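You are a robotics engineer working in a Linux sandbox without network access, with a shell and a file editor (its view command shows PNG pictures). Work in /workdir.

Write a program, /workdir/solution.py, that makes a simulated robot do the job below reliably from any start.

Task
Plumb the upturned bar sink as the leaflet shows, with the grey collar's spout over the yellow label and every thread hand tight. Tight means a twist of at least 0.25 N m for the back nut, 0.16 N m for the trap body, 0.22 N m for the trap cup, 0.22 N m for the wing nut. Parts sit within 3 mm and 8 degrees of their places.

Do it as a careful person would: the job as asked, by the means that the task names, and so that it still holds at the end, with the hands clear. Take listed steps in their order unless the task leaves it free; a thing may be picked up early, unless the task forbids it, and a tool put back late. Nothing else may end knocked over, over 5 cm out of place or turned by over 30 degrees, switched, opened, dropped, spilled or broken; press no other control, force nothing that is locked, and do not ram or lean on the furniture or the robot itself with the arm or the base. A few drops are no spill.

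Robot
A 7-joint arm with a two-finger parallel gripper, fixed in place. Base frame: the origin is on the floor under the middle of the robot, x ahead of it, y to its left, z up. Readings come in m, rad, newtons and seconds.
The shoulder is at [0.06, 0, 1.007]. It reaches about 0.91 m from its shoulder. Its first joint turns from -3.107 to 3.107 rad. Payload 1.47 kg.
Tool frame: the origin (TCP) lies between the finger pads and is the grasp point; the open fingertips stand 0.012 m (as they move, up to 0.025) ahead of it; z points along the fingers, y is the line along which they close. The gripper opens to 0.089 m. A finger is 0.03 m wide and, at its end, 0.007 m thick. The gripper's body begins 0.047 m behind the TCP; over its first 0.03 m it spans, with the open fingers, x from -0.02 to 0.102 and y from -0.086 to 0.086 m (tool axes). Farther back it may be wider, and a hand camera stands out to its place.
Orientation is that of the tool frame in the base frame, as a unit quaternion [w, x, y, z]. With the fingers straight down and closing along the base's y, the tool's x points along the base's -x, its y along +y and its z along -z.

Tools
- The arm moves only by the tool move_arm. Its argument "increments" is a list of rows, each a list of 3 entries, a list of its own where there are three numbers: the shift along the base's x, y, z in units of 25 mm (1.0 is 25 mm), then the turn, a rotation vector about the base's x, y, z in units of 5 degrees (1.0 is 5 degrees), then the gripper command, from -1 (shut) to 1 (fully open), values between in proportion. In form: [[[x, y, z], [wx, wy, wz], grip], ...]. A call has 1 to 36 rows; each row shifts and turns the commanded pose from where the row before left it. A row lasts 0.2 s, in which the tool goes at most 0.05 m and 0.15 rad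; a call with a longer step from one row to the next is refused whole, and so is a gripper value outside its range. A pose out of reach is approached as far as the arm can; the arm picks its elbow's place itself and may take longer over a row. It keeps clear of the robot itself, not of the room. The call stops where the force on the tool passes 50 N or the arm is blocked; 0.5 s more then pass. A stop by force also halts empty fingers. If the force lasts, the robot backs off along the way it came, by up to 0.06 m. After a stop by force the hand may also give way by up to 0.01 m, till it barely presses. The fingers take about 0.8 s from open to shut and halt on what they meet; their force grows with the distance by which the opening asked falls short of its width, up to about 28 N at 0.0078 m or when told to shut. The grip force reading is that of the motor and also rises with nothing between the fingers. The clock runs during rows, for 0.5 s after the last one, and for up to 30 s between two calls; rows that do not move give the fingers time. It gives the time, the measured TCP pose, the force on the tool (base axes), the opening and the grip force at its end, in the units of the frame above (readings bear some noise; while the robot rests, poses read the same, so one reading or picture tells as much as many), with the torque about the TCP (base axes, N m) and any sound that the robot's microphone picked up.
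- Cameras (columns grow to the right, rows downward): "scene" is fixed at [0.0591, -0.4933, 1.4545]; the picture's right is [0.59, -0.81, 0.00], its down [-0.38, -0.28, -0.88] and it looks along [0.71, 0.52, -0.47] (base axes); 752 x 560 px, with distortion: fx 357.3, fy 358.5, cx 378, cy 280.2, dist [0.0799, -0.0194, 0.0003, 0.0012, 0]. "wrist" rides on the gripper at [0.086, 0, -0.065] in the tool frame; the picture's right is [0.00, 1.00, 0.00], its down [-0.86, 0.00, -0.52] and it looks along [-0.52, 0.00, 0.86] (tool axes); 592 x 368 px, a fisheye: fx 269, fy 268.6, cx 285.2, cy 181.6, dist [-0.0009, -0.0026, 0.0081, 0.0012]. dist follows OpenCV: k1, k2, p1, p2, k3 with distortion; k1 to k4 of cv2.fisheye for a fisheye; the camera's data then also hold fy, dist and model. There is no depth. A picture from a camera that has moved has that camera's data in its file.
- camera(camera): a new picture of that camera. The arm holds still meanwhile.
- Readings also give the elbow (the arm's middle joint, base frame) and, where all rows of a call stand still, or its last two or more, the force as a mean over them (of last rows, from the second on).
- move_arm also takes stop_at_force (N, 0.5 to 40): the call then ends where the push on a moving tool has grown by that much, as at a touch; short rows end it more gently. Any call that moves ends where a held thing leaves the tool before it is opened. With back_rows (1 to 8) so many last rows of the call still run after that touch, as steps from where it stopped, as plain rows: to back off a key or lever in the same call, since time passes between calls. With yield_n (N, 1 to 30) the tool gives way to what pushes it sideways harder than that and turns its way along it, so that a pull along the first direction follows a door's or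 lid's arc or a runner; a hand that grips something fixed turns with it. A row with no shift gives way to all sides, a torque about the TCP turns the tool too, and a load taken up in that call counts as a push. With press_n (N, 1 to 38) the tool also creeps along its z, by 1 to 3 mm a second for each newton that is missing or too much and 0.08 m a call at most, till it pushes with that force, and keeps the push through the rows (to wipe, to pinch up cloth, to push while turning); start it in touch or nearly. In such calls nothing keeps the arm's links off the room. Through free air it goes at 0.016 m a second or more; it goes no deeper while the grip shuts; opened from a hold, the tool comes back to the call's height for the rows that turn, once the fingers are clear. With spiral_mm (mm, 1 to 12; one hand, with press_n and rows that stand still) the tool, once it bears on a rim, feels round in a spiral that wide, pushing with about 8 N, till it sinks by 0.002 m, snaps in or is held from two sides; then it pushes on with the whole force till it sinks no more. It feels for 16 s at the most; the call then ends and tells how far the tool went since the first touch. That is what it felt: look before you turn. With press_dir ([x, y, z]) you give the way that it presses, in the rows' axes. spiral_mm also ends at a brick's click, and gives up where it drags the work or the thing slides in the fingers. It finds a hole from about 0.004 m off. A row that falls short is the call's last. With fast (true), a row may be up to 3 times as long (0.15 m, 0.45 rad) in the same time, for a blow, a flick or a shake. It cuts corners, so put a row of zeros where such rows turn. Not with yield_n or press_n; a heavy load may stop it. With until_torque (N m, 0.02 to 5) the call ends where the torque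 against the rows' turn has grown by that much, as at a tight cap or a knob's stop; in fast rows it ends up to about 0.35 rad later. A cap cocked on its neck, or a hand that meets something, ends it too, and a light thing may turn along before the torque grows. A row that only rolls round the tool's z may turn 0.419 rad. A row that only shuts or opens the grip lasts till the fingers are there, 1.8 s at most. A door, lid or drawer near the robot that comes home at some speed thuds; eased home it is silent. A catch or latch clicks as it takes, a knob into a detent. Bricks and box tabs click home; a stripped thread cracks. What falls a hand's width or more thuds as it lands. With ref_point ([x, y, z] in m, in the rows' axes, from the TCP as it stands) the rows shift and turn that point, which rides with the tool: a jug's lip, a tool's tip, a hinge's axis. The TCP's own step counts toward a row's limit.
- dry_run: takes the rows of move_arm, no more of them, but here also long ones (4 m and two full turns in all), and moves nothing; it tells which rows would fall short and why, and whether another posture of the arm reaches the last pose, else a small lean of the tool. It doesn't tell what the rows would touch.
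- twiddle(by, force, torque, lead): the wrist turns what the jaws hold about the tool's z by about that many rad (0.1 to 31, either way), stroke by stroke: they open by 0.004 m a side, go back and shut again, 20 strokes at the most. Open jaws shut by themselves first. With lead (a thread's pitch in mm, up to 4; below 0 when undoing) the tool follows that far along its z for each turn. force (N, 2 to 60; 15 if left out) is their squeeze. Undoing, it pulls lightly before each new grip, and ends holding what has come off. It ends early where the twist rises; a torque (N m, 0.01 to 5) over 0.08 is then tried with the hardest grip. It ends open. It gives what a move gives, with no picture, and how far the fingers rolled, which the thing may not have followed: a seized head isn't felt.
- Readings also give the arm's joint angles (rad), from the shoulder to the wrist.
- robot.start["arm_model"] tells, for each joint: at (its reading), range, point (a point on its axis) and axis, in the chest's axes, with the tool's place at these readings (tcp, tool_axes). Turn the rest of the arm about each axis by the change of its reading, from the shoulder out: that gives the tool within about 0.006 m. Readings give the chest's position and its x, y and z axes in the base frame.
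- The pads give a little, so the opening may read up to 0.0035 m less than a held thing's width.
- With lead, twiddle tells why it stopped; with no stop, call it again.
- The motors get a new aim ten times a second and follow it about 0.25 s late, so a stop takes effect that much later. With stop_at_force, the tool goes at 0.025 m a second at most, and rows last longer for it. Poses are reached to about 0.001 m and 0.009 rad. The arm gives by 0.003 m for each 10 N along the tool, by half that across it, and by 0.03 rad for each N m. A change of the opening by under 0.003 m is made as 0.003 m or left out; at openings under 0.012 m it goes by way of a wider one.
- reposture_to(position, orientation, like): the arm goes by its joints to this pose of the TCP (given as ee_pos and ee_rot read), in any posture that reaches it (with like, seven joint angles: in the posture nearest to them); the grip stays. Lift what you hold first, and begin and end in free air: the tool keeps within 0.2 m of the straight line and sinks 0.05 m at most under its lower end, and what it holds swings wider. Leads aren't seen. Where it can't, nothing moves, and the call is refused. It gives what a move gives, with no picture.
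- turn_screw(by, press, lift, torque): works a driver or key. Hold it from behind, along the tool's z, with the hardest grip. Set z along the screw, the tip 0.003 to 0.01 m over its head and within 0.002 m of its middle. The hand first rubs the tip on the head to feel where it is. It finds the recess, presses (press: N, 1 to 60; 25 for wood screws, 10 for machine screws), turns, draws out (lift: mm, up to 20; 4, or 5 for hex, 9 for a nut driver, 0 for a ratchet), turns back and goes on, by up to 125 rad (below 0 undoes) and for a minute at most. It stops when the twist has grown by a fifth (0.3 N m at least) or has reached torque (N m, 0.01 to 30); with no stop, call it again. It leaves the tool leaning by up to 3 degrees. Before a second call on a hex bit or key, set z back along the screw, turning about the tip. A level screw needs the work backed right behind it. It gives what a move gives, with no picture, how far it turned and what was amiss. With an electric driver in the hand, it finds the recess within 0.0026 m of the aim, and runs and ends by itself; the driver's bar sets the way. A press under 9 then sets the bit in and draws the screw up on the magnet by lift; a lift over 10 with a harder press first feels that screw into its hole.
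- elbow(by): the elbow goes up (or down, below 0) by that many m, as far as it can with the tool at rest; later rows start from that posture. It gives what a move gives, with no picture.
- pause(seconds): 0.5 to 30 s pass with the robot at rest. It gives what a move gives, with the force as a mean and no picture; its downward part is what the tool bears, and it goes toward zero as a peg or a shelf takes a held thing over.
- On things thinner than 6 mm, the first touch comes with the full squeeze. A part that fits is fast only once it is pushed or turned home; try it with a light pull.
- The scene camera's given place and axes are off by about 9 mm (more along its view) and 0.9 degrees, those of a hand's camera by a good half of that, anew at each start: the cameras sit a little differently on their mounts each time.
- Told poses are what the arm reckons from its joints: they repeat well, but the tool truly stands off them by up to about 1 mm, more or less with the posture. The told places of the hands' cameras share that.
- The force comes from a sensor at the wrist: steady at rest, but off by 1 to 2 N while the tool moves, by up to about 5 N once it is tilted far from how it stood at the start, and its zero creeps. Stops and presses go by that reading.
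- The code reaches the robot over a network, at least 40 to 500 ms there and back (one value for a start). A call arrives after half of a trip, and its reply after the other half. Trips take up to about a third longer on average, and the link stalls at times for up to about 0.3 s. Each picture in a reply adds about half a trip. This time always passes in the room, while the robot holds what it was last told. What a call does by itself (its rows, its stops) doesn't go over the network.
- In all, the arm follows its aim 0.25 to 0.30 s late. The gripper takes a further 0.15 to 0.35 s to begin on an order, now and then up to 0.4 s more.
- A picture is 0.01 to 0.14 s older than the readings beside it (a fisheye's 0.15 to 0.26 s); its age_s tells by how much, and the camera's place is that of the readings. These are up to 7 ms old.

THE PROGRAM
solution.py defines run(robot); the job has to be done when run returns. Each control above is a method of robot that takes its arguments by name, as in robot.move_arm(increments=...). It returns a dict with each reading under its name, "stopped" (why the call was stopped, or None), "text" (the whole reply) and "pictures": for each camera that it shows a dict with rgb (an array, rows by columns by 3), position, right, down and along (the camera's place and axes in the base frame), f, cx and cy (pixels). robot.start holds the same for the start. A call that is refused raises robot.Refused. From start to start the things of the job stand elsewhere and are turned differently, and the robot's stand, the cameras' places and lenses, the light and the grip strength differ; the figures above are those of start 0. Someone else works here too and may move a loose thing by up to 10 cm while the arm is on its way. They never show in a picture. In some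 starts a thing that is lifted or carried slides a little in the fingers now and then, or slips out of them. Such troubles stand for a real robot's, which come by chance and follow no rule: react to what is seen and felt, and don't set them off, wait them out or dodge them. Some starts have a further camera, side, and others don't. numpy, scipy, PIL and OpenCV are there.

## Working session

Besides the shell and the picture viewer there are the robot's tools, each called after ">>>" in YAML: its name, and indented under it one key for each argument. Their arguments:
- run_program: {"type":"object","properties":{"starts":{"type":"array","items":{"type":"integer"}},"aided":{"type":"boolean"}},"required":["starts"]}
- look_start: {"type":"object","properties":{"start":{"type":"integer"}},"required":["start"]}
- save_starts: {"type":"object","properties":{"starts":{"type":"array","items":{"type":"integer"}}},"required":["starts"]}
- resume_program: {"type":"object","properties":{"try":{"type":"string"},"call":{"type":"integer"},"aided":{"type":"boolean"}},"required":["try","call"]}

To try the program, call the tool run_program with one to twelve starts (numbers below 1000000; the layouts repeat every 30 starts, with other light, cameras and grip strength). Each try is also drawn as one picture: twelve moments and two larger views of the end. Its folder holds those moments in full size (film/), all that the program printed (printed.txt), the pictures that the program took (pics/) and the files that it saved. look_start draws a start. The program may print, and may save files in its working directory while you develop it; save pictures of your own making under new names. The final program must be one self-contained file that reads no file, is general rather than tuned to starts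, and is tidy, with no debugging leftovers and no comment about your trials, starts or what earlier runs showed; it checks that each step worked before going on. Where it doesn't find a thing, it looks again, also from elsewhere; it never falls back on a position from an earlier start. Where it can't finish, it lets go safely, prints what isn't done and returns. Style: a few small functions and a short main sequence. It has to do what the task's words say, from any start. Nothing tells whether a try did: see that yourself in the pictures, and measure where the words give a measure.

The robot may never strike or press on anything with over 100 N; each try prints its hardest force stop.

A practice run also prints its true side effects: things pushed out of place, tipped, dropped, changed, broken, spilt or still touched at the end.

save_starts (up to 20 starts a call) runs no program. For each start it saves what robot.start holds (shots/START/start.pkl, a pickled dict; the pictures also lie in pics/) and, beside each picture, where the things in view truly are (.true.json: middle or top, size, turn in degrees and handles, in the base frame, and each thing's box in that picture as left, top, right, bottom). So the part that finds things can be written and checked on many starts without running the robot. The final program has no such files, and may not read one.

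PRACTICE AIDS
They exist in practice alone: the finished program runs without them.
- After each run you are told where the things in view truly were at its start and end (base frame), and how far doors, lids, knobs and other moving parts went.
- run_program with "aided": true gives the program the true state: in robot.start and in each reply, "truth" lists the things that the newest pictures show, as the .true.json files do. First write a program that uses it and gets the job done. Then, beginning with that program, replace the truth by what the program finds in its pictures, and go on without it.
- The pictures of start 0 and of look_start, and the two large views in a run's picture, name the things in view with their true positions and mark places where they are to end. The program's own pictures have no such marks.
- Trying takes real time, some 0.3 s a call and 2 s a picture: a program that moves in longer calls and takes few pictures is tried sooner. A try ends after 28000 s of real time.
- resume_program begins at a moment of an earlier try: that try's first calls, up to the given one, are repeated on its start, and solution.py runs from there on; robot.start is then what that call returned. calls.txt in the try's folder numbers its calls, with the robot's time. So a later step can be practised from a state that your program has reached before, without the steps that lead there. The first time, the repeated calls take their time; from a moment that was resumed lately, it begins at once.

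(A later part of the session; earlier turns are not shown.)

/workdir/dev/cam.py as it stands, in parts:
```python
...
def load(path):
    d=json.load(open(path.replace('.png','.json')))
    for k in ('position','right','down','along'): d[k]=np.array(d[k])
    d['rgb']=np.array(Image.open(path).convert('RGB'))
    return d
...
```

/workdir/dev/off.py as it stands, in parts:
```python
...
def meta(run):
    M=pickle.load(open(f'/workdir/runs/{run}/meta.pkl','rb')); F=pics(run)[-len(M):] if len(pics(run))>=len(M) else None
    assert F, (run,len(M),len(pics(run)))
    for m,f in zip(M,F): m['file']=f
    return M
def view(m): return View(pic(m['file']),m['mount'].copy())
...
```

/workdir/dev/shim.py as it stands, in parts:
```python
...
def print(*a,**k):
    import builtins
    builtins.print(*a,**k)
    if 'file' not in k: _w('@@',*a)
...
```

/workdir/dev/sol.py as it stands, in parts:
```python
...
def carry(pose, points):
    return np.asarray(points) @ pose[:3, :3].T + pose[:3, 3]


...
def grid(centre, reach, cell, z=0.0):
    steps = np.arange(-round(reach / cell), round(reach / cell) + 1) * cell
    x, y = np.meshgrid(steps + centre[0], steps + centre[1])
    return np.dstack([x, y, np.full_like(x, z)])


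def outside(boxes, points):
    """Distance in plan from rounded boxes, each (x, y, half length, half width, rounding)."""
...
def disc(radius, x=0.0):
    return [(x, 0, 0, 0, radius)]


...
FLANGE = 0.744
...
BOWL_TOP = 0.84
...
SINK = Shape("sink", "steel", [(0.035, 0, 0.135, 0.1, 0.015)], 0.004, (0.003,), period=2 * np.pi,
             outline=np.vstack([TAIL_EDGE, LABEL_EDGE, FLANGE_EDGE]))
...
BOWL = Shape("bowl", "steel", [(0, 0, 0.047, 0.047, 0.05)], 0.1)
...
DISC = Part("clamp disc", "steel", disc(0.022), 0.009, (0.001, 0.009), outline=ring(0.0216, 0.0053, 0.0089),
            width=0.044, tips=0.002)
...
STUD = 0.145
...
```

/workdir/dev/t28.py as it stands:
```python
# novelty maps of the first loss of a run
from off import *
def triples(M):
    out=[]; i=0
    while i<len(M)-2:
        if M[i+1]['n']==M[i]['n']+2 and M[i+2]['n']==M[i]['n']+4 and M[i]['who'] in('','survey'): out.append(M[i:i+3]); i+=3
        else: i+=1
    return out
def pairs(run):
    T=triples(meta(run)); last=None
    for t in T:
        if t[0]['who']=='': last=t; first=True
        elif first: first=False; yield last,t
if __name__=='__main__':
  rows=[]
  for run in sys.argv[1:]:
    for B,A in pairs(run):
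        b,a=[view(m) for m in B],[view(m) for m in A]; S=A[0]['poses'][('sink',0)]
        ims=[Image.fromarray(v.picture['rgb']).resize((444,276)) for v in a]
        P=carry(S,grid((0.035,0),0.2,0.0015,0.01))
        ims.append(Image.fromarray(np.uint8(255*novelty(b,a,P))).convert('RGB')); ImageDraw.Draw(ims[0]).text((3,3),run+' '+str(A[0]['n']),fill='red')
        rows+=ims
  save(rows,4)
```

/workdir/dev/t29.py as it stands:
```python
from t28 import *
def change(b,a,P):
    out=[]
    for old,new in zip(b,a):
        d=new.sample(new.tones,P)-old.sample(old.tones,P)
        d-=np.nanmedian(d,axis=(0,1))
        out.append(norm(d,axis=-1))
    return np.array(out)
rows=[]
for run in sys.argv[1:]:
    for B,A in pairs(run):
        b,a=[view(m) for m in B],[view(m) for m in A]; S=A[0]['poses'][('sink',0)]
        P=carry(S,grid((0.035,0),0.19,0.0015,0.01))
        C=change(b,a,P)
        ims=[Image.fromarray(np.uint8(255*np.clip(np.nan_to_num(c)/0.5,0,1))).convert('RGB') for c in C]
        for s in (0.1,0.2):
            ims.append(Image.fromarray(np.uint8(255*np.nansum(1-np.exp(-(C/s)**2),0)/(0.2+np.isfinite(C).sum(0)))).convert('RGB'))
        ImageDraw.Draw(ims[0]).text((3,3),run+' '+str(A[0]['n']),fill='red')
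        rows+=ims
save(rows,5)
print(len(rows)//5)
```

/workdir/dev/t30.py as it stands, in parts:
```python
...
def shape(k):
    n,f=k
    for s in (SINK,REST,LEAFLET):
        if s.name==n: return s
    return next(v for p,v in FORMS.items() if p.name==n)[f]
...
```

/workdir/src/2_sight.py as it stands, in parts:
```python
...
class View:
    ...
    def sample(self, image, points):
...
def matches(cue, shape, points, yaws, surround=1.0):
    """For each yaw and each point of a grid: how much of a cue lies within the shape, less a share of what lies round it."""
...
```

```bash
cd /workdir/runs; for r in 283 284; do echo == $r; tac 050_start$r/log.txt | awk '{print} /INJECTED/{exit}' | tac | grep "^## \(survey\|locate\|took\|rake\) \(clamp\)\|@@ clamp" | cut -c1-190 | head -12; done; echo; tac 050_start281/log.txt | awk '{print} /INJECTED/{exit}' | tac | grep "^## \(survey\|locate\|took\|rake\) \(wing\)\|@@ \|pick_up>feel" | cut -c1-200 | head -24; grep -h "## wings" 050*/log.txt | cut -c1-60; grep -B8 "did not close" 050_start280/log.txt | cut -c1-200; cd ../dev;  python3 t29.py 050_start283 050_start284 049_start277
```

```text
== 283
@@ clamp disc: INJECTED DROP at [0.148 0.083 0.071]
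## survey clamp disc score=0.19 form=0 at [ 0.525 -0.104  0.74 ] yaw 0.0 ERR [ -91.  -336.    -3.5] -176.0 tilt 0
## locate clamp disc score=0.36 share=0.42 slant=8.79 form=0 all=[[0.36, 0.42]] at [ 0.5332 -0.1328  0.7515] yaw 0.5 ERR [ -82.8 -364.8    8. ] -175.5 tilt 0
## survey clamp disc score=0.19 form=0 at [0.333 0.013 0.74 ] yaw 0.0 ERR [-283.  -219.    -3.5] -176.0 tilt 0
## locate clamp disc score=0.21 share=0.19 slant=0.0 form=0 all=[[0.21, 0.19]] at [0.3219 0.0365 0.74  ] yaw 0.0 ERR [-294.1 -195.5   -3.5] -176.0 tilt 0
## survey clamp disc score=0.18 form=0 at [ 0.549 -0.497  0.74 ] yaw 0.0 ERR [ -67.  -729.    -3.5] -176.0 tilt 0
## locate clamp disc score=0.12 share=0.21 slant=0.0 form=0 all=[[0.12, 0.21]] at [ 0.568  -0.5137  0.74  ] yaw 0.0 ERR [ -48.  -745.7   -3.5] -176.0 tilt 0
## survey clamp disc score=0.15 form=0 at [ 0.333 -0.029  0.74 ] yaw 0.0 ERR [-283.  -261.    -3.5] -176.0 tilt 0
## locate clamp disc score=0.19 share=0.2 slant=0.0 form=0 all=[[0.19, 0.2]] at [ 0.3222 -0.0549  0.74  ] yaw 0.0 ERR [-293.8 -286.9   -3.5] -176.0 tilt 0
@@ clamp disc: it is not on its post
## survey clamp disc score=0.24 form=0 at [ 0.507 -0.257  0.74 ] yaw 0.0 ERR [-109.  -489.    -3.5] -176.0 tilt 0
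## locate clamp disc score=0.21 share=0.06 slant=0.0 form=0 all=[[0.21, 0.06]] at [ 0.5192 -0.2376  0.74  ] yaw 0.0 ERR [ -96.8 -469.6   -3.5] -176.0 tilt 0
== 284
@@ clamp disc: INJECTED DROP at [0.136 0.043 0.102]
## survey clamp disc score=0.19 form=0 at [0.282 0.547 0.74 ] yaw 0.0 ERR [-227.   407.    -3.5] 64.0 tilt 0
## locate clamp disc score=0.52 share=0.28 slant=0.0 form=0 all=[[0.52, 0.28]] at [0.2614 0.5464 0.74  ] yaw 0.0 ERR [-247.6  406.4   -3.5] 64.0 tilt 0
## survey clamp disc score=0.17 form=0 at [0.699 0.544 0.74 ] yaw 0.0 ERR [190.  404.   -3.5] 64.0 tilt 0
## survey clamp disc score=0.16 form=0 at [ 0.573 -0.395  0.74 ] yaw 0.0 ERR [  64.  -535.    -3.5] 64.0 tilt 0
## locate clamp disc score=0.05 share=0.19 slant=0.0 form=0 all=[[0.05, 0.19]] at [ 0.5963 -0.4052  0.74  ] yaw 0.0 ERR [  87.3 -545.2   -3.5] 64.0 tilt 0
## survey clamp disc score=0.15 form=0 at [ 0.513 -0.146  0.74 ] yaw 0.0 ERR [   4.  -286.    -3.5] 64.0 tilt 0
@@ clamp disc: it is not on its post
## survey clamp disc score=0.2 form=0 at [ 0.546 -0.137  0.74 ] yaw 0.0 ERR [  37.  -277.    -3.5] 64.0 tilt 0
## locate clamp disc score=0.13 share=0.06 slant=0.0 form=0 all=[[0.13, 0.06]] at [ 0.545 -0.162  0.74 ] yaw 0.0 ERR [  36.  -302.    -3.5] 64.0 tilt 0
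## survey clamp disc score=0.16 form=0 at [0.282 0.769 0.74 ] yaw 0.0 ERR [-227.   629.    -3.5] 64.0 tilt 0
## locate clamp disc score=0.23 share=0.3 slant=0.0 form=0 all=[[0.23, 0.3]] at [0.2772 0.7837 0.74  ] yaw 0.0 ERR [-231.8  643.7   -3.5] 64.0 tilt 0

@@ wing nut: INJECTED DROP at [ 0.124 -0.039  0.108]
## survey wing nut score=0.25 form=0 at [0.5001 0.063  0.744 ] yaw 154.7 ERR [ 3.1 -0.   0. ] -178.3 tilt 0
## locate wing nut score=0.58 share=0.7 slant=0.0 form=0 all=[[0.58, 0.7], [0.45, 0.36], [0.45, 0.41]] at [0.497  0.0627 0.744 ] yaw 153.1 ERR [-0.  -0.3  0. ] -179.9 tilt 0
## locate wing nut score=0.59 share=0.66 slant=0.0 form=0 all=[[0.59, 0.66], [0.45, 0.41], [0.45, 0.37]] at [0.4966 0.063  0.744 ] yaw 153.7 ERR [-0.4 -0.   0. ] -179.3 tilt 0
371 658.0 pick_up>pick_up>feel mov [0.4966, 0.0614, 0.7828] y1.88 t15 j-2.09 F[-0.5, 0.0, 1.1] T0.01 o0.0497 g0.0 STOP stopped in row 9: the force on the tool changed by as much as was asked; the comm
@@ wing nut: the fingers met something on the way down
## survey wing nut score=0.19 form=1 at [0.513 0.307 0.74 ] yaw -107.9 ERR [ 16. 244.  -4.] -80.9 tilt 0
## locate wing nut score=0.0 share=0.18 slant=0.0 form=1 all=[[0.0, 0.21], [0.0, 0.18], [0.0, 0.17]] at [0.5477 0.3052 0.74  ] yaw -128.1 ERR [ 50.7 242.2  -4. ] -101.1 tilt 0
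## survey wing nut score=0.17 form=0 at [0.4974 0.063  0.744 ] yaw 154.7 ERR [ 0.4 -0.   0. ] -178.3 tilt 0
## locate wing nut score=0.58 share=0.65 slant=0.0 form=0 all=[[0.58, 0.65], [0.44, 0.37], [0.44, 0.34]] at [0.4968 0.0628 0.744 ] yaw 151.9 ERR [-0.2 -0.2  0. ] 178.9 tilt 0
## locate wing nut score=0.59 share=0.72 slant=0.0 form=0 all=[[0.59, 0.72], [0.45, 0.41], [0.45, 0.39]] at [0.4969 0.0632 0.744 ] yaw 153.9 ERR [-0.1  0.2  0. ] -179.1 tilt 0
408 739.2 pick_up>pick_up>feel mov [0.4976, 0.0616, 0.7829] y1.89 t16 j-2.20 F[-0.8, 0.0, 0.9] T-0.02 o0.0497 g0.0 STOP stopped in row 9: the force on the tool changed by as much as was asked; the com
@@ wing nut: the fingers met something on the way down
## survey wing nut score=0.26 form=0 at [0.5002 0.0631 0.744 ] yaw 154.7 ERR [3.2 0.1 0. ] -178.3 tilt 0
## locate wing nut score=0.57 share=0.72 slant=0.0 form=0 all=[[0.57, 0.72], [0.43, 0.35], [0.43, 0.4]] at [0.4968 0.063  0.744 ] yaw 144.3 ERR [-0.2  0.   0. ] 171.3 tilt 0
## locate wing nut score=0.58 share=0.81 slant=0.0 form=0 all=[[0.58, 0.81], [0.33, 0.34], [0.33, 0.3]] at [0.4973 0.0623 0.744 ] yaw -27.5 ERR [ 0.3 -0.7  0. ] -0.5 tilt 0
444 811.8 pick_up>pick_up>feel mov [0.507, 0.0569, 0.7927] y2.67 t48 j-2.81 F[-0.7, -0.8, 0.5] T-0.08 o0.0295 g0.0 STOP stopped in row 5: the force on the tool changed by as much as was asked; the com
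@@ wing nut: the fingers met something on the way down
## survey wing nut score=0.24 form=0 at [0.5003 0.0631 0.744 ] yaw 154.7 ERR [3.3 0.1 0. ] -178.3 tilt 0
## locate wing nut score=0.58 share=0.57 slant=0.0 form=0 all=[[0.58, 0.57], [0.45, 0.35], [0.45, 0.32]] at [0.4971 0.063  0.744 ] yaw 152.1 ERR [ 0.1 -0.   0. ] 179.1 tilt 0
## locate wing nut score=0.57 share=0.61 slant=0.0 form=0 all=[[0.57, 0.61], [0.44, 0.35], [0.44, 0.34]] at [0.4969 0.0632 0.744 ] yaw 153.9 ERR [-0.1  0.2  0. ] -179.1 tilt 0
479 881.4 pick_up>pick_up>feel mov [0.4974, 0.0616, 0.7829] y1.88 t16 j-2.10 F[-0.9, -0.4, 1.1] T-0.02 o0.0497 g0.0 STOP stopped in row 9: the force on the tool changed by as much as was asked; the co
@@ wing nut: the fingers met something on the way down
## survey wing nut score=0.16 form=0 at [0.5002 0.0629 0.744 ] yaw 160.4 ERR [ 3.2 -0.1  0. ] -172.6 tilt 0
## wings wing nut share=0.57 brass=0.95 at [0.5953 0.1264 0.
## wings wing nut share=0.56 brass=0.96 at [0.3888 0.1942 0.
## wings wing nut share=0.27 brass=0.0 at [0.5368 0.0455 0.7
## wings wing nut share=0.25 brass=0.0 at [0.5359 0.045  0.7
## wings wing nut share=0.63 brass=0.74 at [0.4763 0.0851 0.
339 643.7 pick_up>pick_up mov [0.6372, -0.1775, 0.7975] y-0.81 t0 j0.50 F[0.2, -0.1, 0.4] T0.01 o0.03 g0.1 
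340 645.0 pick_up>pick_up>settle mov [0.6367, -0.1786, 0.7974] y-0.80 t0 j0.49 F[0.2, 0.0, 0.6] T0.01 o0.03 g0.0 
341 646.2 pick_up>pick_up>settle mov [0.6368, -0.1786, 0.7974] y-0.80 t0 j0.49 F[0.0, 0.0, 0.7] T0.01 o0.03 g0.0 
342 647.4 pick_up>pick_up>settle mov [0.6367, -0.1776, 0.7966] y-0.80 t0 j0.49 F[0.3, 0.2, 0.5] T0.0 o0.03 g0.1 
343 648.6 pick_up>pick_up>settle mov [0.637, -0.1776, 0.7978] y-0.80 t0 j0.49 F[0.3, 0.3, 0.5] T-0.01 o0.03 g0.0 
344 651.4 pick_up>pick_up>feel mov [0.6373, -0.1777, 0.7693] y-0.80 t0 j0.51 F[-0.1, 0.3, 0.2] T0.0 o0.03 g0.1 
345 652.5 pick_up>pick_up mov [0.6375, -0.1778, 0.7697] y-0.80 t0 j0.51 F[0.2, 0.2, 0.4] T0.0 o0.03 g0.1 
346 654.5 pick_up>pick_up>grip mov [0.6375, -0.1778, 0.7697] y-0.80 t0 j0.51 F[0.0, 0.1, 0.3] T0.0 o0.0081 g0.1 
@@ wing nut: the fingers did not close on it
3
```

View /tmp/a.png

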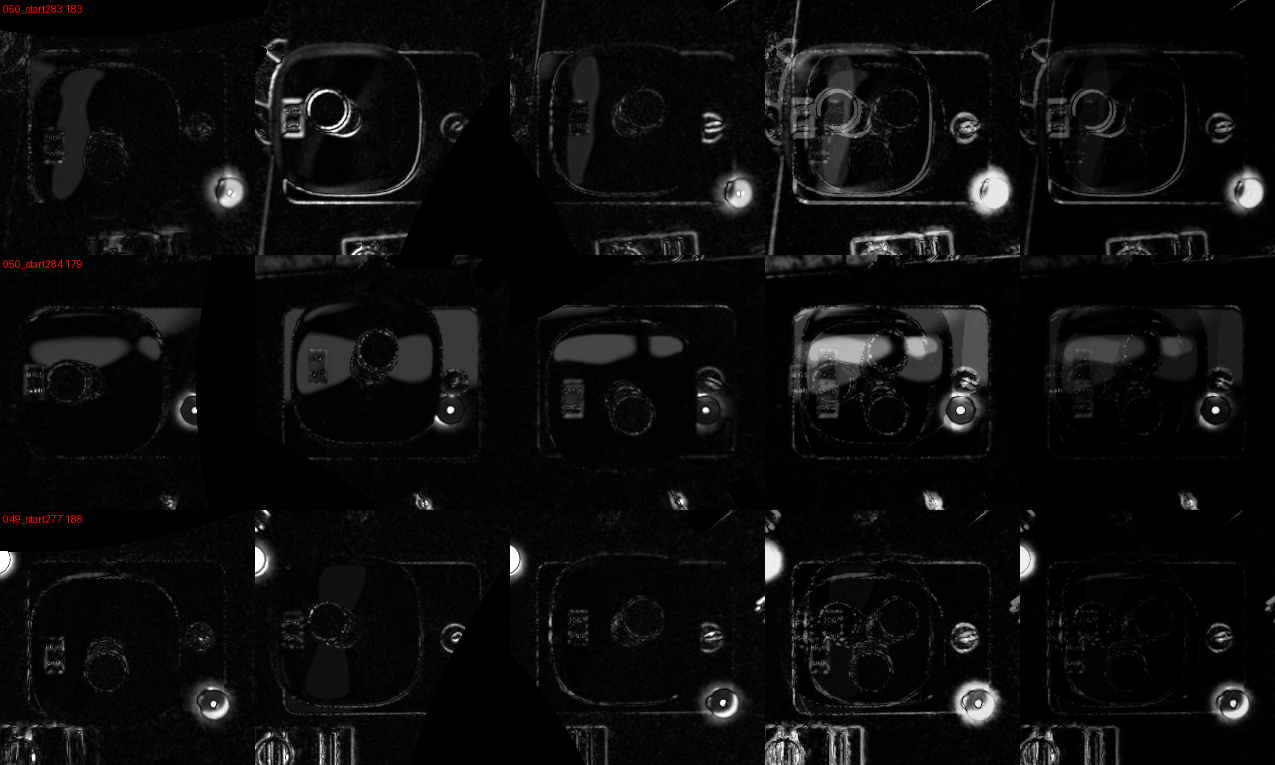

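```bash
cd /workdir/dev; cat > t34.py <<'EOF'
# on-sink scores for the disc, true place against best false place
from t30 import *
import glob
C=[]
if not os.path.exists('disc.pkl'):
  for run in sorted(os.path.basename(r) for r in glob.glob('/workdir/runs/0[45][90]_*') if r[-12:-9] in('049','050')):
    M=meta(run); T=triples(M); B=None; seen=set()
    for t in T:
        if t[0]['who']=='': B=t; continue
        tr=[x for m in t for x in m['truth'] if x['name']=='clamp disc']
        if not B or not tr: continue
        S=t[0]['poses'][('sink',0)]; p=carry(inv(S),tr[0]['centre']); k=tuple(np.round(p,2))
        if outside(SINK.boxes,p)>0 or norm(p[:2]-(STUD,0))<0.01 or sum(1 for s in seen if s[0]==k)>1: continue
        seen.add((k,t[0]['n'])); C.append((run,B,t,np.array(tr[0]['centre']),S))
  pickle.dump(C,open('disc.pkl','wb'))
C=pickle.load(open('disc.pkl','rb'))
def nov(before,after,thr,points):
    total, weights = np.zeros(points.shape[:-1]), 0.2
    for old, new in zip(before, after):
        exposure = np.nanmedian((new.tones - old.tones)[::4,::4], axis=(0, 1))
        change = norm(new.sample(new.tones, points) - old.sample(old.tones, points) - exposure, axis=-1)
        change = np.minimum(change, norm(new.sample(new.tones, points) - old.sample(old.tones, points), axis=-1) + (old.sample(old.rgb, points).max(-1) < 245))
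        total, weights = total + np.nan_to_num(1 - np.exp(-(change / thr) ** 2)), weights + np.isfinite(change)
    return total / weights
def nov2(before,after,thr,points):
    total, weights = np.zeros(points.shape[:-1]), 0.2
    for old, new in zip(before, after):
        gain = np.median((new.rgb + 4) / (old.rgb + 4), axis=(0, 1))
        then, now = (np.minimum(k * (v.sample(v.rgb, points) + 4), 255 * np.minimum(gain, 1)) for k, v in ((gain, old), (1, new)))
        change = norm(np.log(now / then), axis=-1) / 3 ** 0.5
        total, weights = total + np.nan_to_num(1 - np.exp(-(change / thr) ** 2)), weights + np.isfinite(change)
    return total / weights
for run,B,A,c,S in C:
    b,a=[view(m) for m in B],[view(m) for m in A]; o=[]
    for f,thr,sur in((nov,0.22,0.3),(nov2,0.15,0.3),(nov2,0.1,0.3),(nov2,0.1,0),(nov2,0.07,0.3)):
        P=grid(S[:2,3],0.25,0.003,FLANGE); L=carry(inv(S),P)
        sc=matches(partial(f,b,a,thr),DISC,P,[0],sur)[0]*(outside(SINK.boxes,L)<0.005)*(outside(BOWL.boxes,L)>0.005)*(outside(disc(0.015,STUD),L)>0)
        d=norm(P[...,:2]-c[:2],axis=-1)
        P2=grid(S[:2,3],0.25,0.003,BOWL_TOP)
        s2=matches(partial(f,b,a,thr),DISC,P2,[0],sur)[0]*(outside(BOWL.boxes,L)<-0.015)*(norm(L[...,:2],axis=-1)>0.035)
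        t=sc*(d<0.03); o.append(f"{t.max():.2f}({1000*d.flat[t.argmax()]:2.0f})/{(sc*(d>0.05)).max():.2f}/{s2.max():.2f}")
    print(run[-3:],A[0]['n'],*o,sep='  ')
EOF
python3 t34.py
```

```text
273  172  0.34(14)/0.06/0.08  0.40(14)/0.07/0.05  0.50(14)/0.13/0.10  0.59(14)/0.15/0.10  0.58(15)/0.19/0.16
273  224  0.44(13)/0.12/0.09  0.49(13)/0.13/0.09  0.58(13)/0.18/0.11  0.72(11)/0.24/0.15  0.63(12)/0.24/0.18
273  265  0.44(11)/0.09/0.07  0.49(14)/0.10/0.07  0.58(12)/0.15/0.10  0.72( 9)/0.20/0.13  0.64(14)/0.20/0.15
273  373  0.16(16)/0.13/0.08  0.21(18)/0.14/0.07  0.26(20)/0.20/0.10  0.31(20)/0.25/0.12  0.32(19)/0.25/0.15
274  179  0.57( 2)/0.03/0.04  0.62( 7)/0.03/0.05  0.66(10)/0.06/0.07  0.83( 7)/0.12/0.11  0.68(15)/0.11/0.11
274  240  0.19(14)/0.04/0.04  0.26(16)/0.06/0.07  0.35(16)/0.11/0.11  0.41(13)/0.13/0.14  0.43(16)/0.17/0.16
274  305  0.24(15)/0.05/0.06  0.33(15)/0.06/0.08  0.42(15)/0.11/0.12  0.50(15)/0.13/0.15  0.49(18)/0.17/0.16
275  252  0.45( 3)/0.06/0.04  0.48( 9)/0.09/0.04  0.57(12)/0.13/0.07  0.71( 9)/0.18/0.09  0.62(12)/0.19/0.10
275  338  0.44( 3)/0.31/0.04  0.47(11)/0.32/0.03  0.56(13)/0.33/0.06  0.69( 9)/0.38/0.08  0.63(15)/0.35/0.09
275  407  0.45( 4)/0.05/0.04  0.47( 8)/0.07/0.03  0.56(13)/0.12/0.05  0.69(10)/0.14/0.07  0.63(14)/0.17/0.09
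276  267  0.36(16)/0.08/0.09  0.36(16)/0.07/0.07  0.46(16)/0.12/0.12  0.52(16)/0.16/0.13  0.54(17)/0.18/0.17
276  325  0.44(13)/0.07/0.06  0.46(13)/0.08/0.06  0.50(13)/0.12/0.10  0.56(13)/0.14/0.11  0.54(13)/0.17/0.16
277  188  0.38(10)/0.10/0.07  0.42(13)/0.11/0.08  0.51(12)/0.16/0.12  0.63( 8)/0.18/0.14  0.59(14)/0.22/0.18
277  248  0.21(14)/0.11/0.10  0.28(12)/0.12/0.09  0.39(17)/0.17/0.15  0.49(15)/0.19/0.16  0.49(14)/0.22/0.21
277  311  0.22(13)/0.09/0.06  0.29(18)/0.10/0.07  0.41(18)/0.14/0.10  0.51(17)/0.16/0.13  0.50(19)/0.19/0.16
277  503  0.23(14)/0.09/0.09  0.32(14)/0.10/0.09  0.42(14)/0.15/0.14  0.52(14)/0.17/0.17  0.52(14)/0.19/0.21
278  183  0.23(16)/0.05/0.06  0.26(16)/0.07/0.08  0.33(16)/0.12/0.12  0.36(14)/0.13/0.14  0.40(16)/0.17/0.17
278  241  0.19(13)/0.04/0.04  0.23(13)/0.05/0.05  0.29(13)/0.09/0.08  0.33(13)/0.10/0.10  0.35(13)/0.13/0.12
278  317  0.23(13)/0.05/0.05  0.25(13)/0.07/0.07  0.32(16)/0.12/0.10  0.35(13)/0.13/0.12  0.39(16)/0.16/0.14
279  188  0.32(13)/0.06/0.07  0.38(16)/0.07/0.07  0.49(19)/0.12/0.12  0.60(16)/0.15/0.15  0.57(19)/0.18/0.19
279  312  0.20(15)/0.07/0.08  0.28(15)/0.08/0.10  0.39(15)/0.13/0.16  0.47(15)/0.17/0.20  0.47(15)/0.19/0.22
280  166  0.23(11)/0.05/0.06  0.27(11)/0.07/0.08  0.32(11)/0.11/0.11  0.35(11)/0.14/0.13  0.37(11)/0.18/0.14
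280  276  0.25(17)/0.06/0.07  0.31(17)/0.07/0.08  0.39(18)/0.11/0.12  0.44(17)/0.14/0.15  0.47(18)/0.17/0.16
281  176  0.43(14)/0.11/0.03  0.46(14)/0.13/0.03  0.51(14)/0.15/0.06  0.58(14)/0.18/0.06  0.57(14)/0.17/0.09
281  229  0.37(17)/0.09/0.04  0.41(17)/0.11/0.04  0.47(17)/0.13/0.07  0.53(15)/0.16/0.07  0.53(17)/0.15/0.11
281  280  0.42(10)/0.05/0.13  0.45(10)/0.06/0.14  0.48(13)/0.09/0.15  0.56(12)/0.11/0.19  0.51(15)/0.11/0.17
282  179  0.25(14)/0.08/0.08  0.31(14)/0.09/0.09  0.36(14)/0.15/0.13  0.42(12)/0.16/0.16  0.41(14)/0.20/0.18
282  237  0.24(13)/0.09/0.07  0.29(13)/0.09/0.09  0.35(13)/0.13/0.12  0.38(13)/0.15/0.16  0.40(13)/0.18/0.17
282  290  0.49(13)/0.07/0.07  0.54(13)/0.10/0.09  0.60(13)/0.15/0.12  0.73(13)/0.18/0.16  0.63(14)/0.20/0.16
283  343  0.17(17)/0.06/0.05  0.25(17)/0.06/0.08  0.37(17)/0.10/0.12  0.45(16)/0.11/0.16  0.48(17)/0.15/0.16
283  404  0.18(15)/0.04/0.05  0.26(17)/0.05/0.08  0.38(16)/0.08/0.13  0.46(15)/0.10/0.16  0.48(16)/0.13/0.17
284  179  0.16(12)/0.07/0.06  0.21(12)/0.08/0.06  0.29(12)/0.13/0.09  0.34(19)/0.15/0.12  0.39(19)/0.18/0.13
284  234  0.16(12)/0.05/0.05  0.21(13)/0.05/0.07  0.31(17)/0.09/0.10  0.36(17)/0.12/0.12  0.41(17)/0.13/0.13
```

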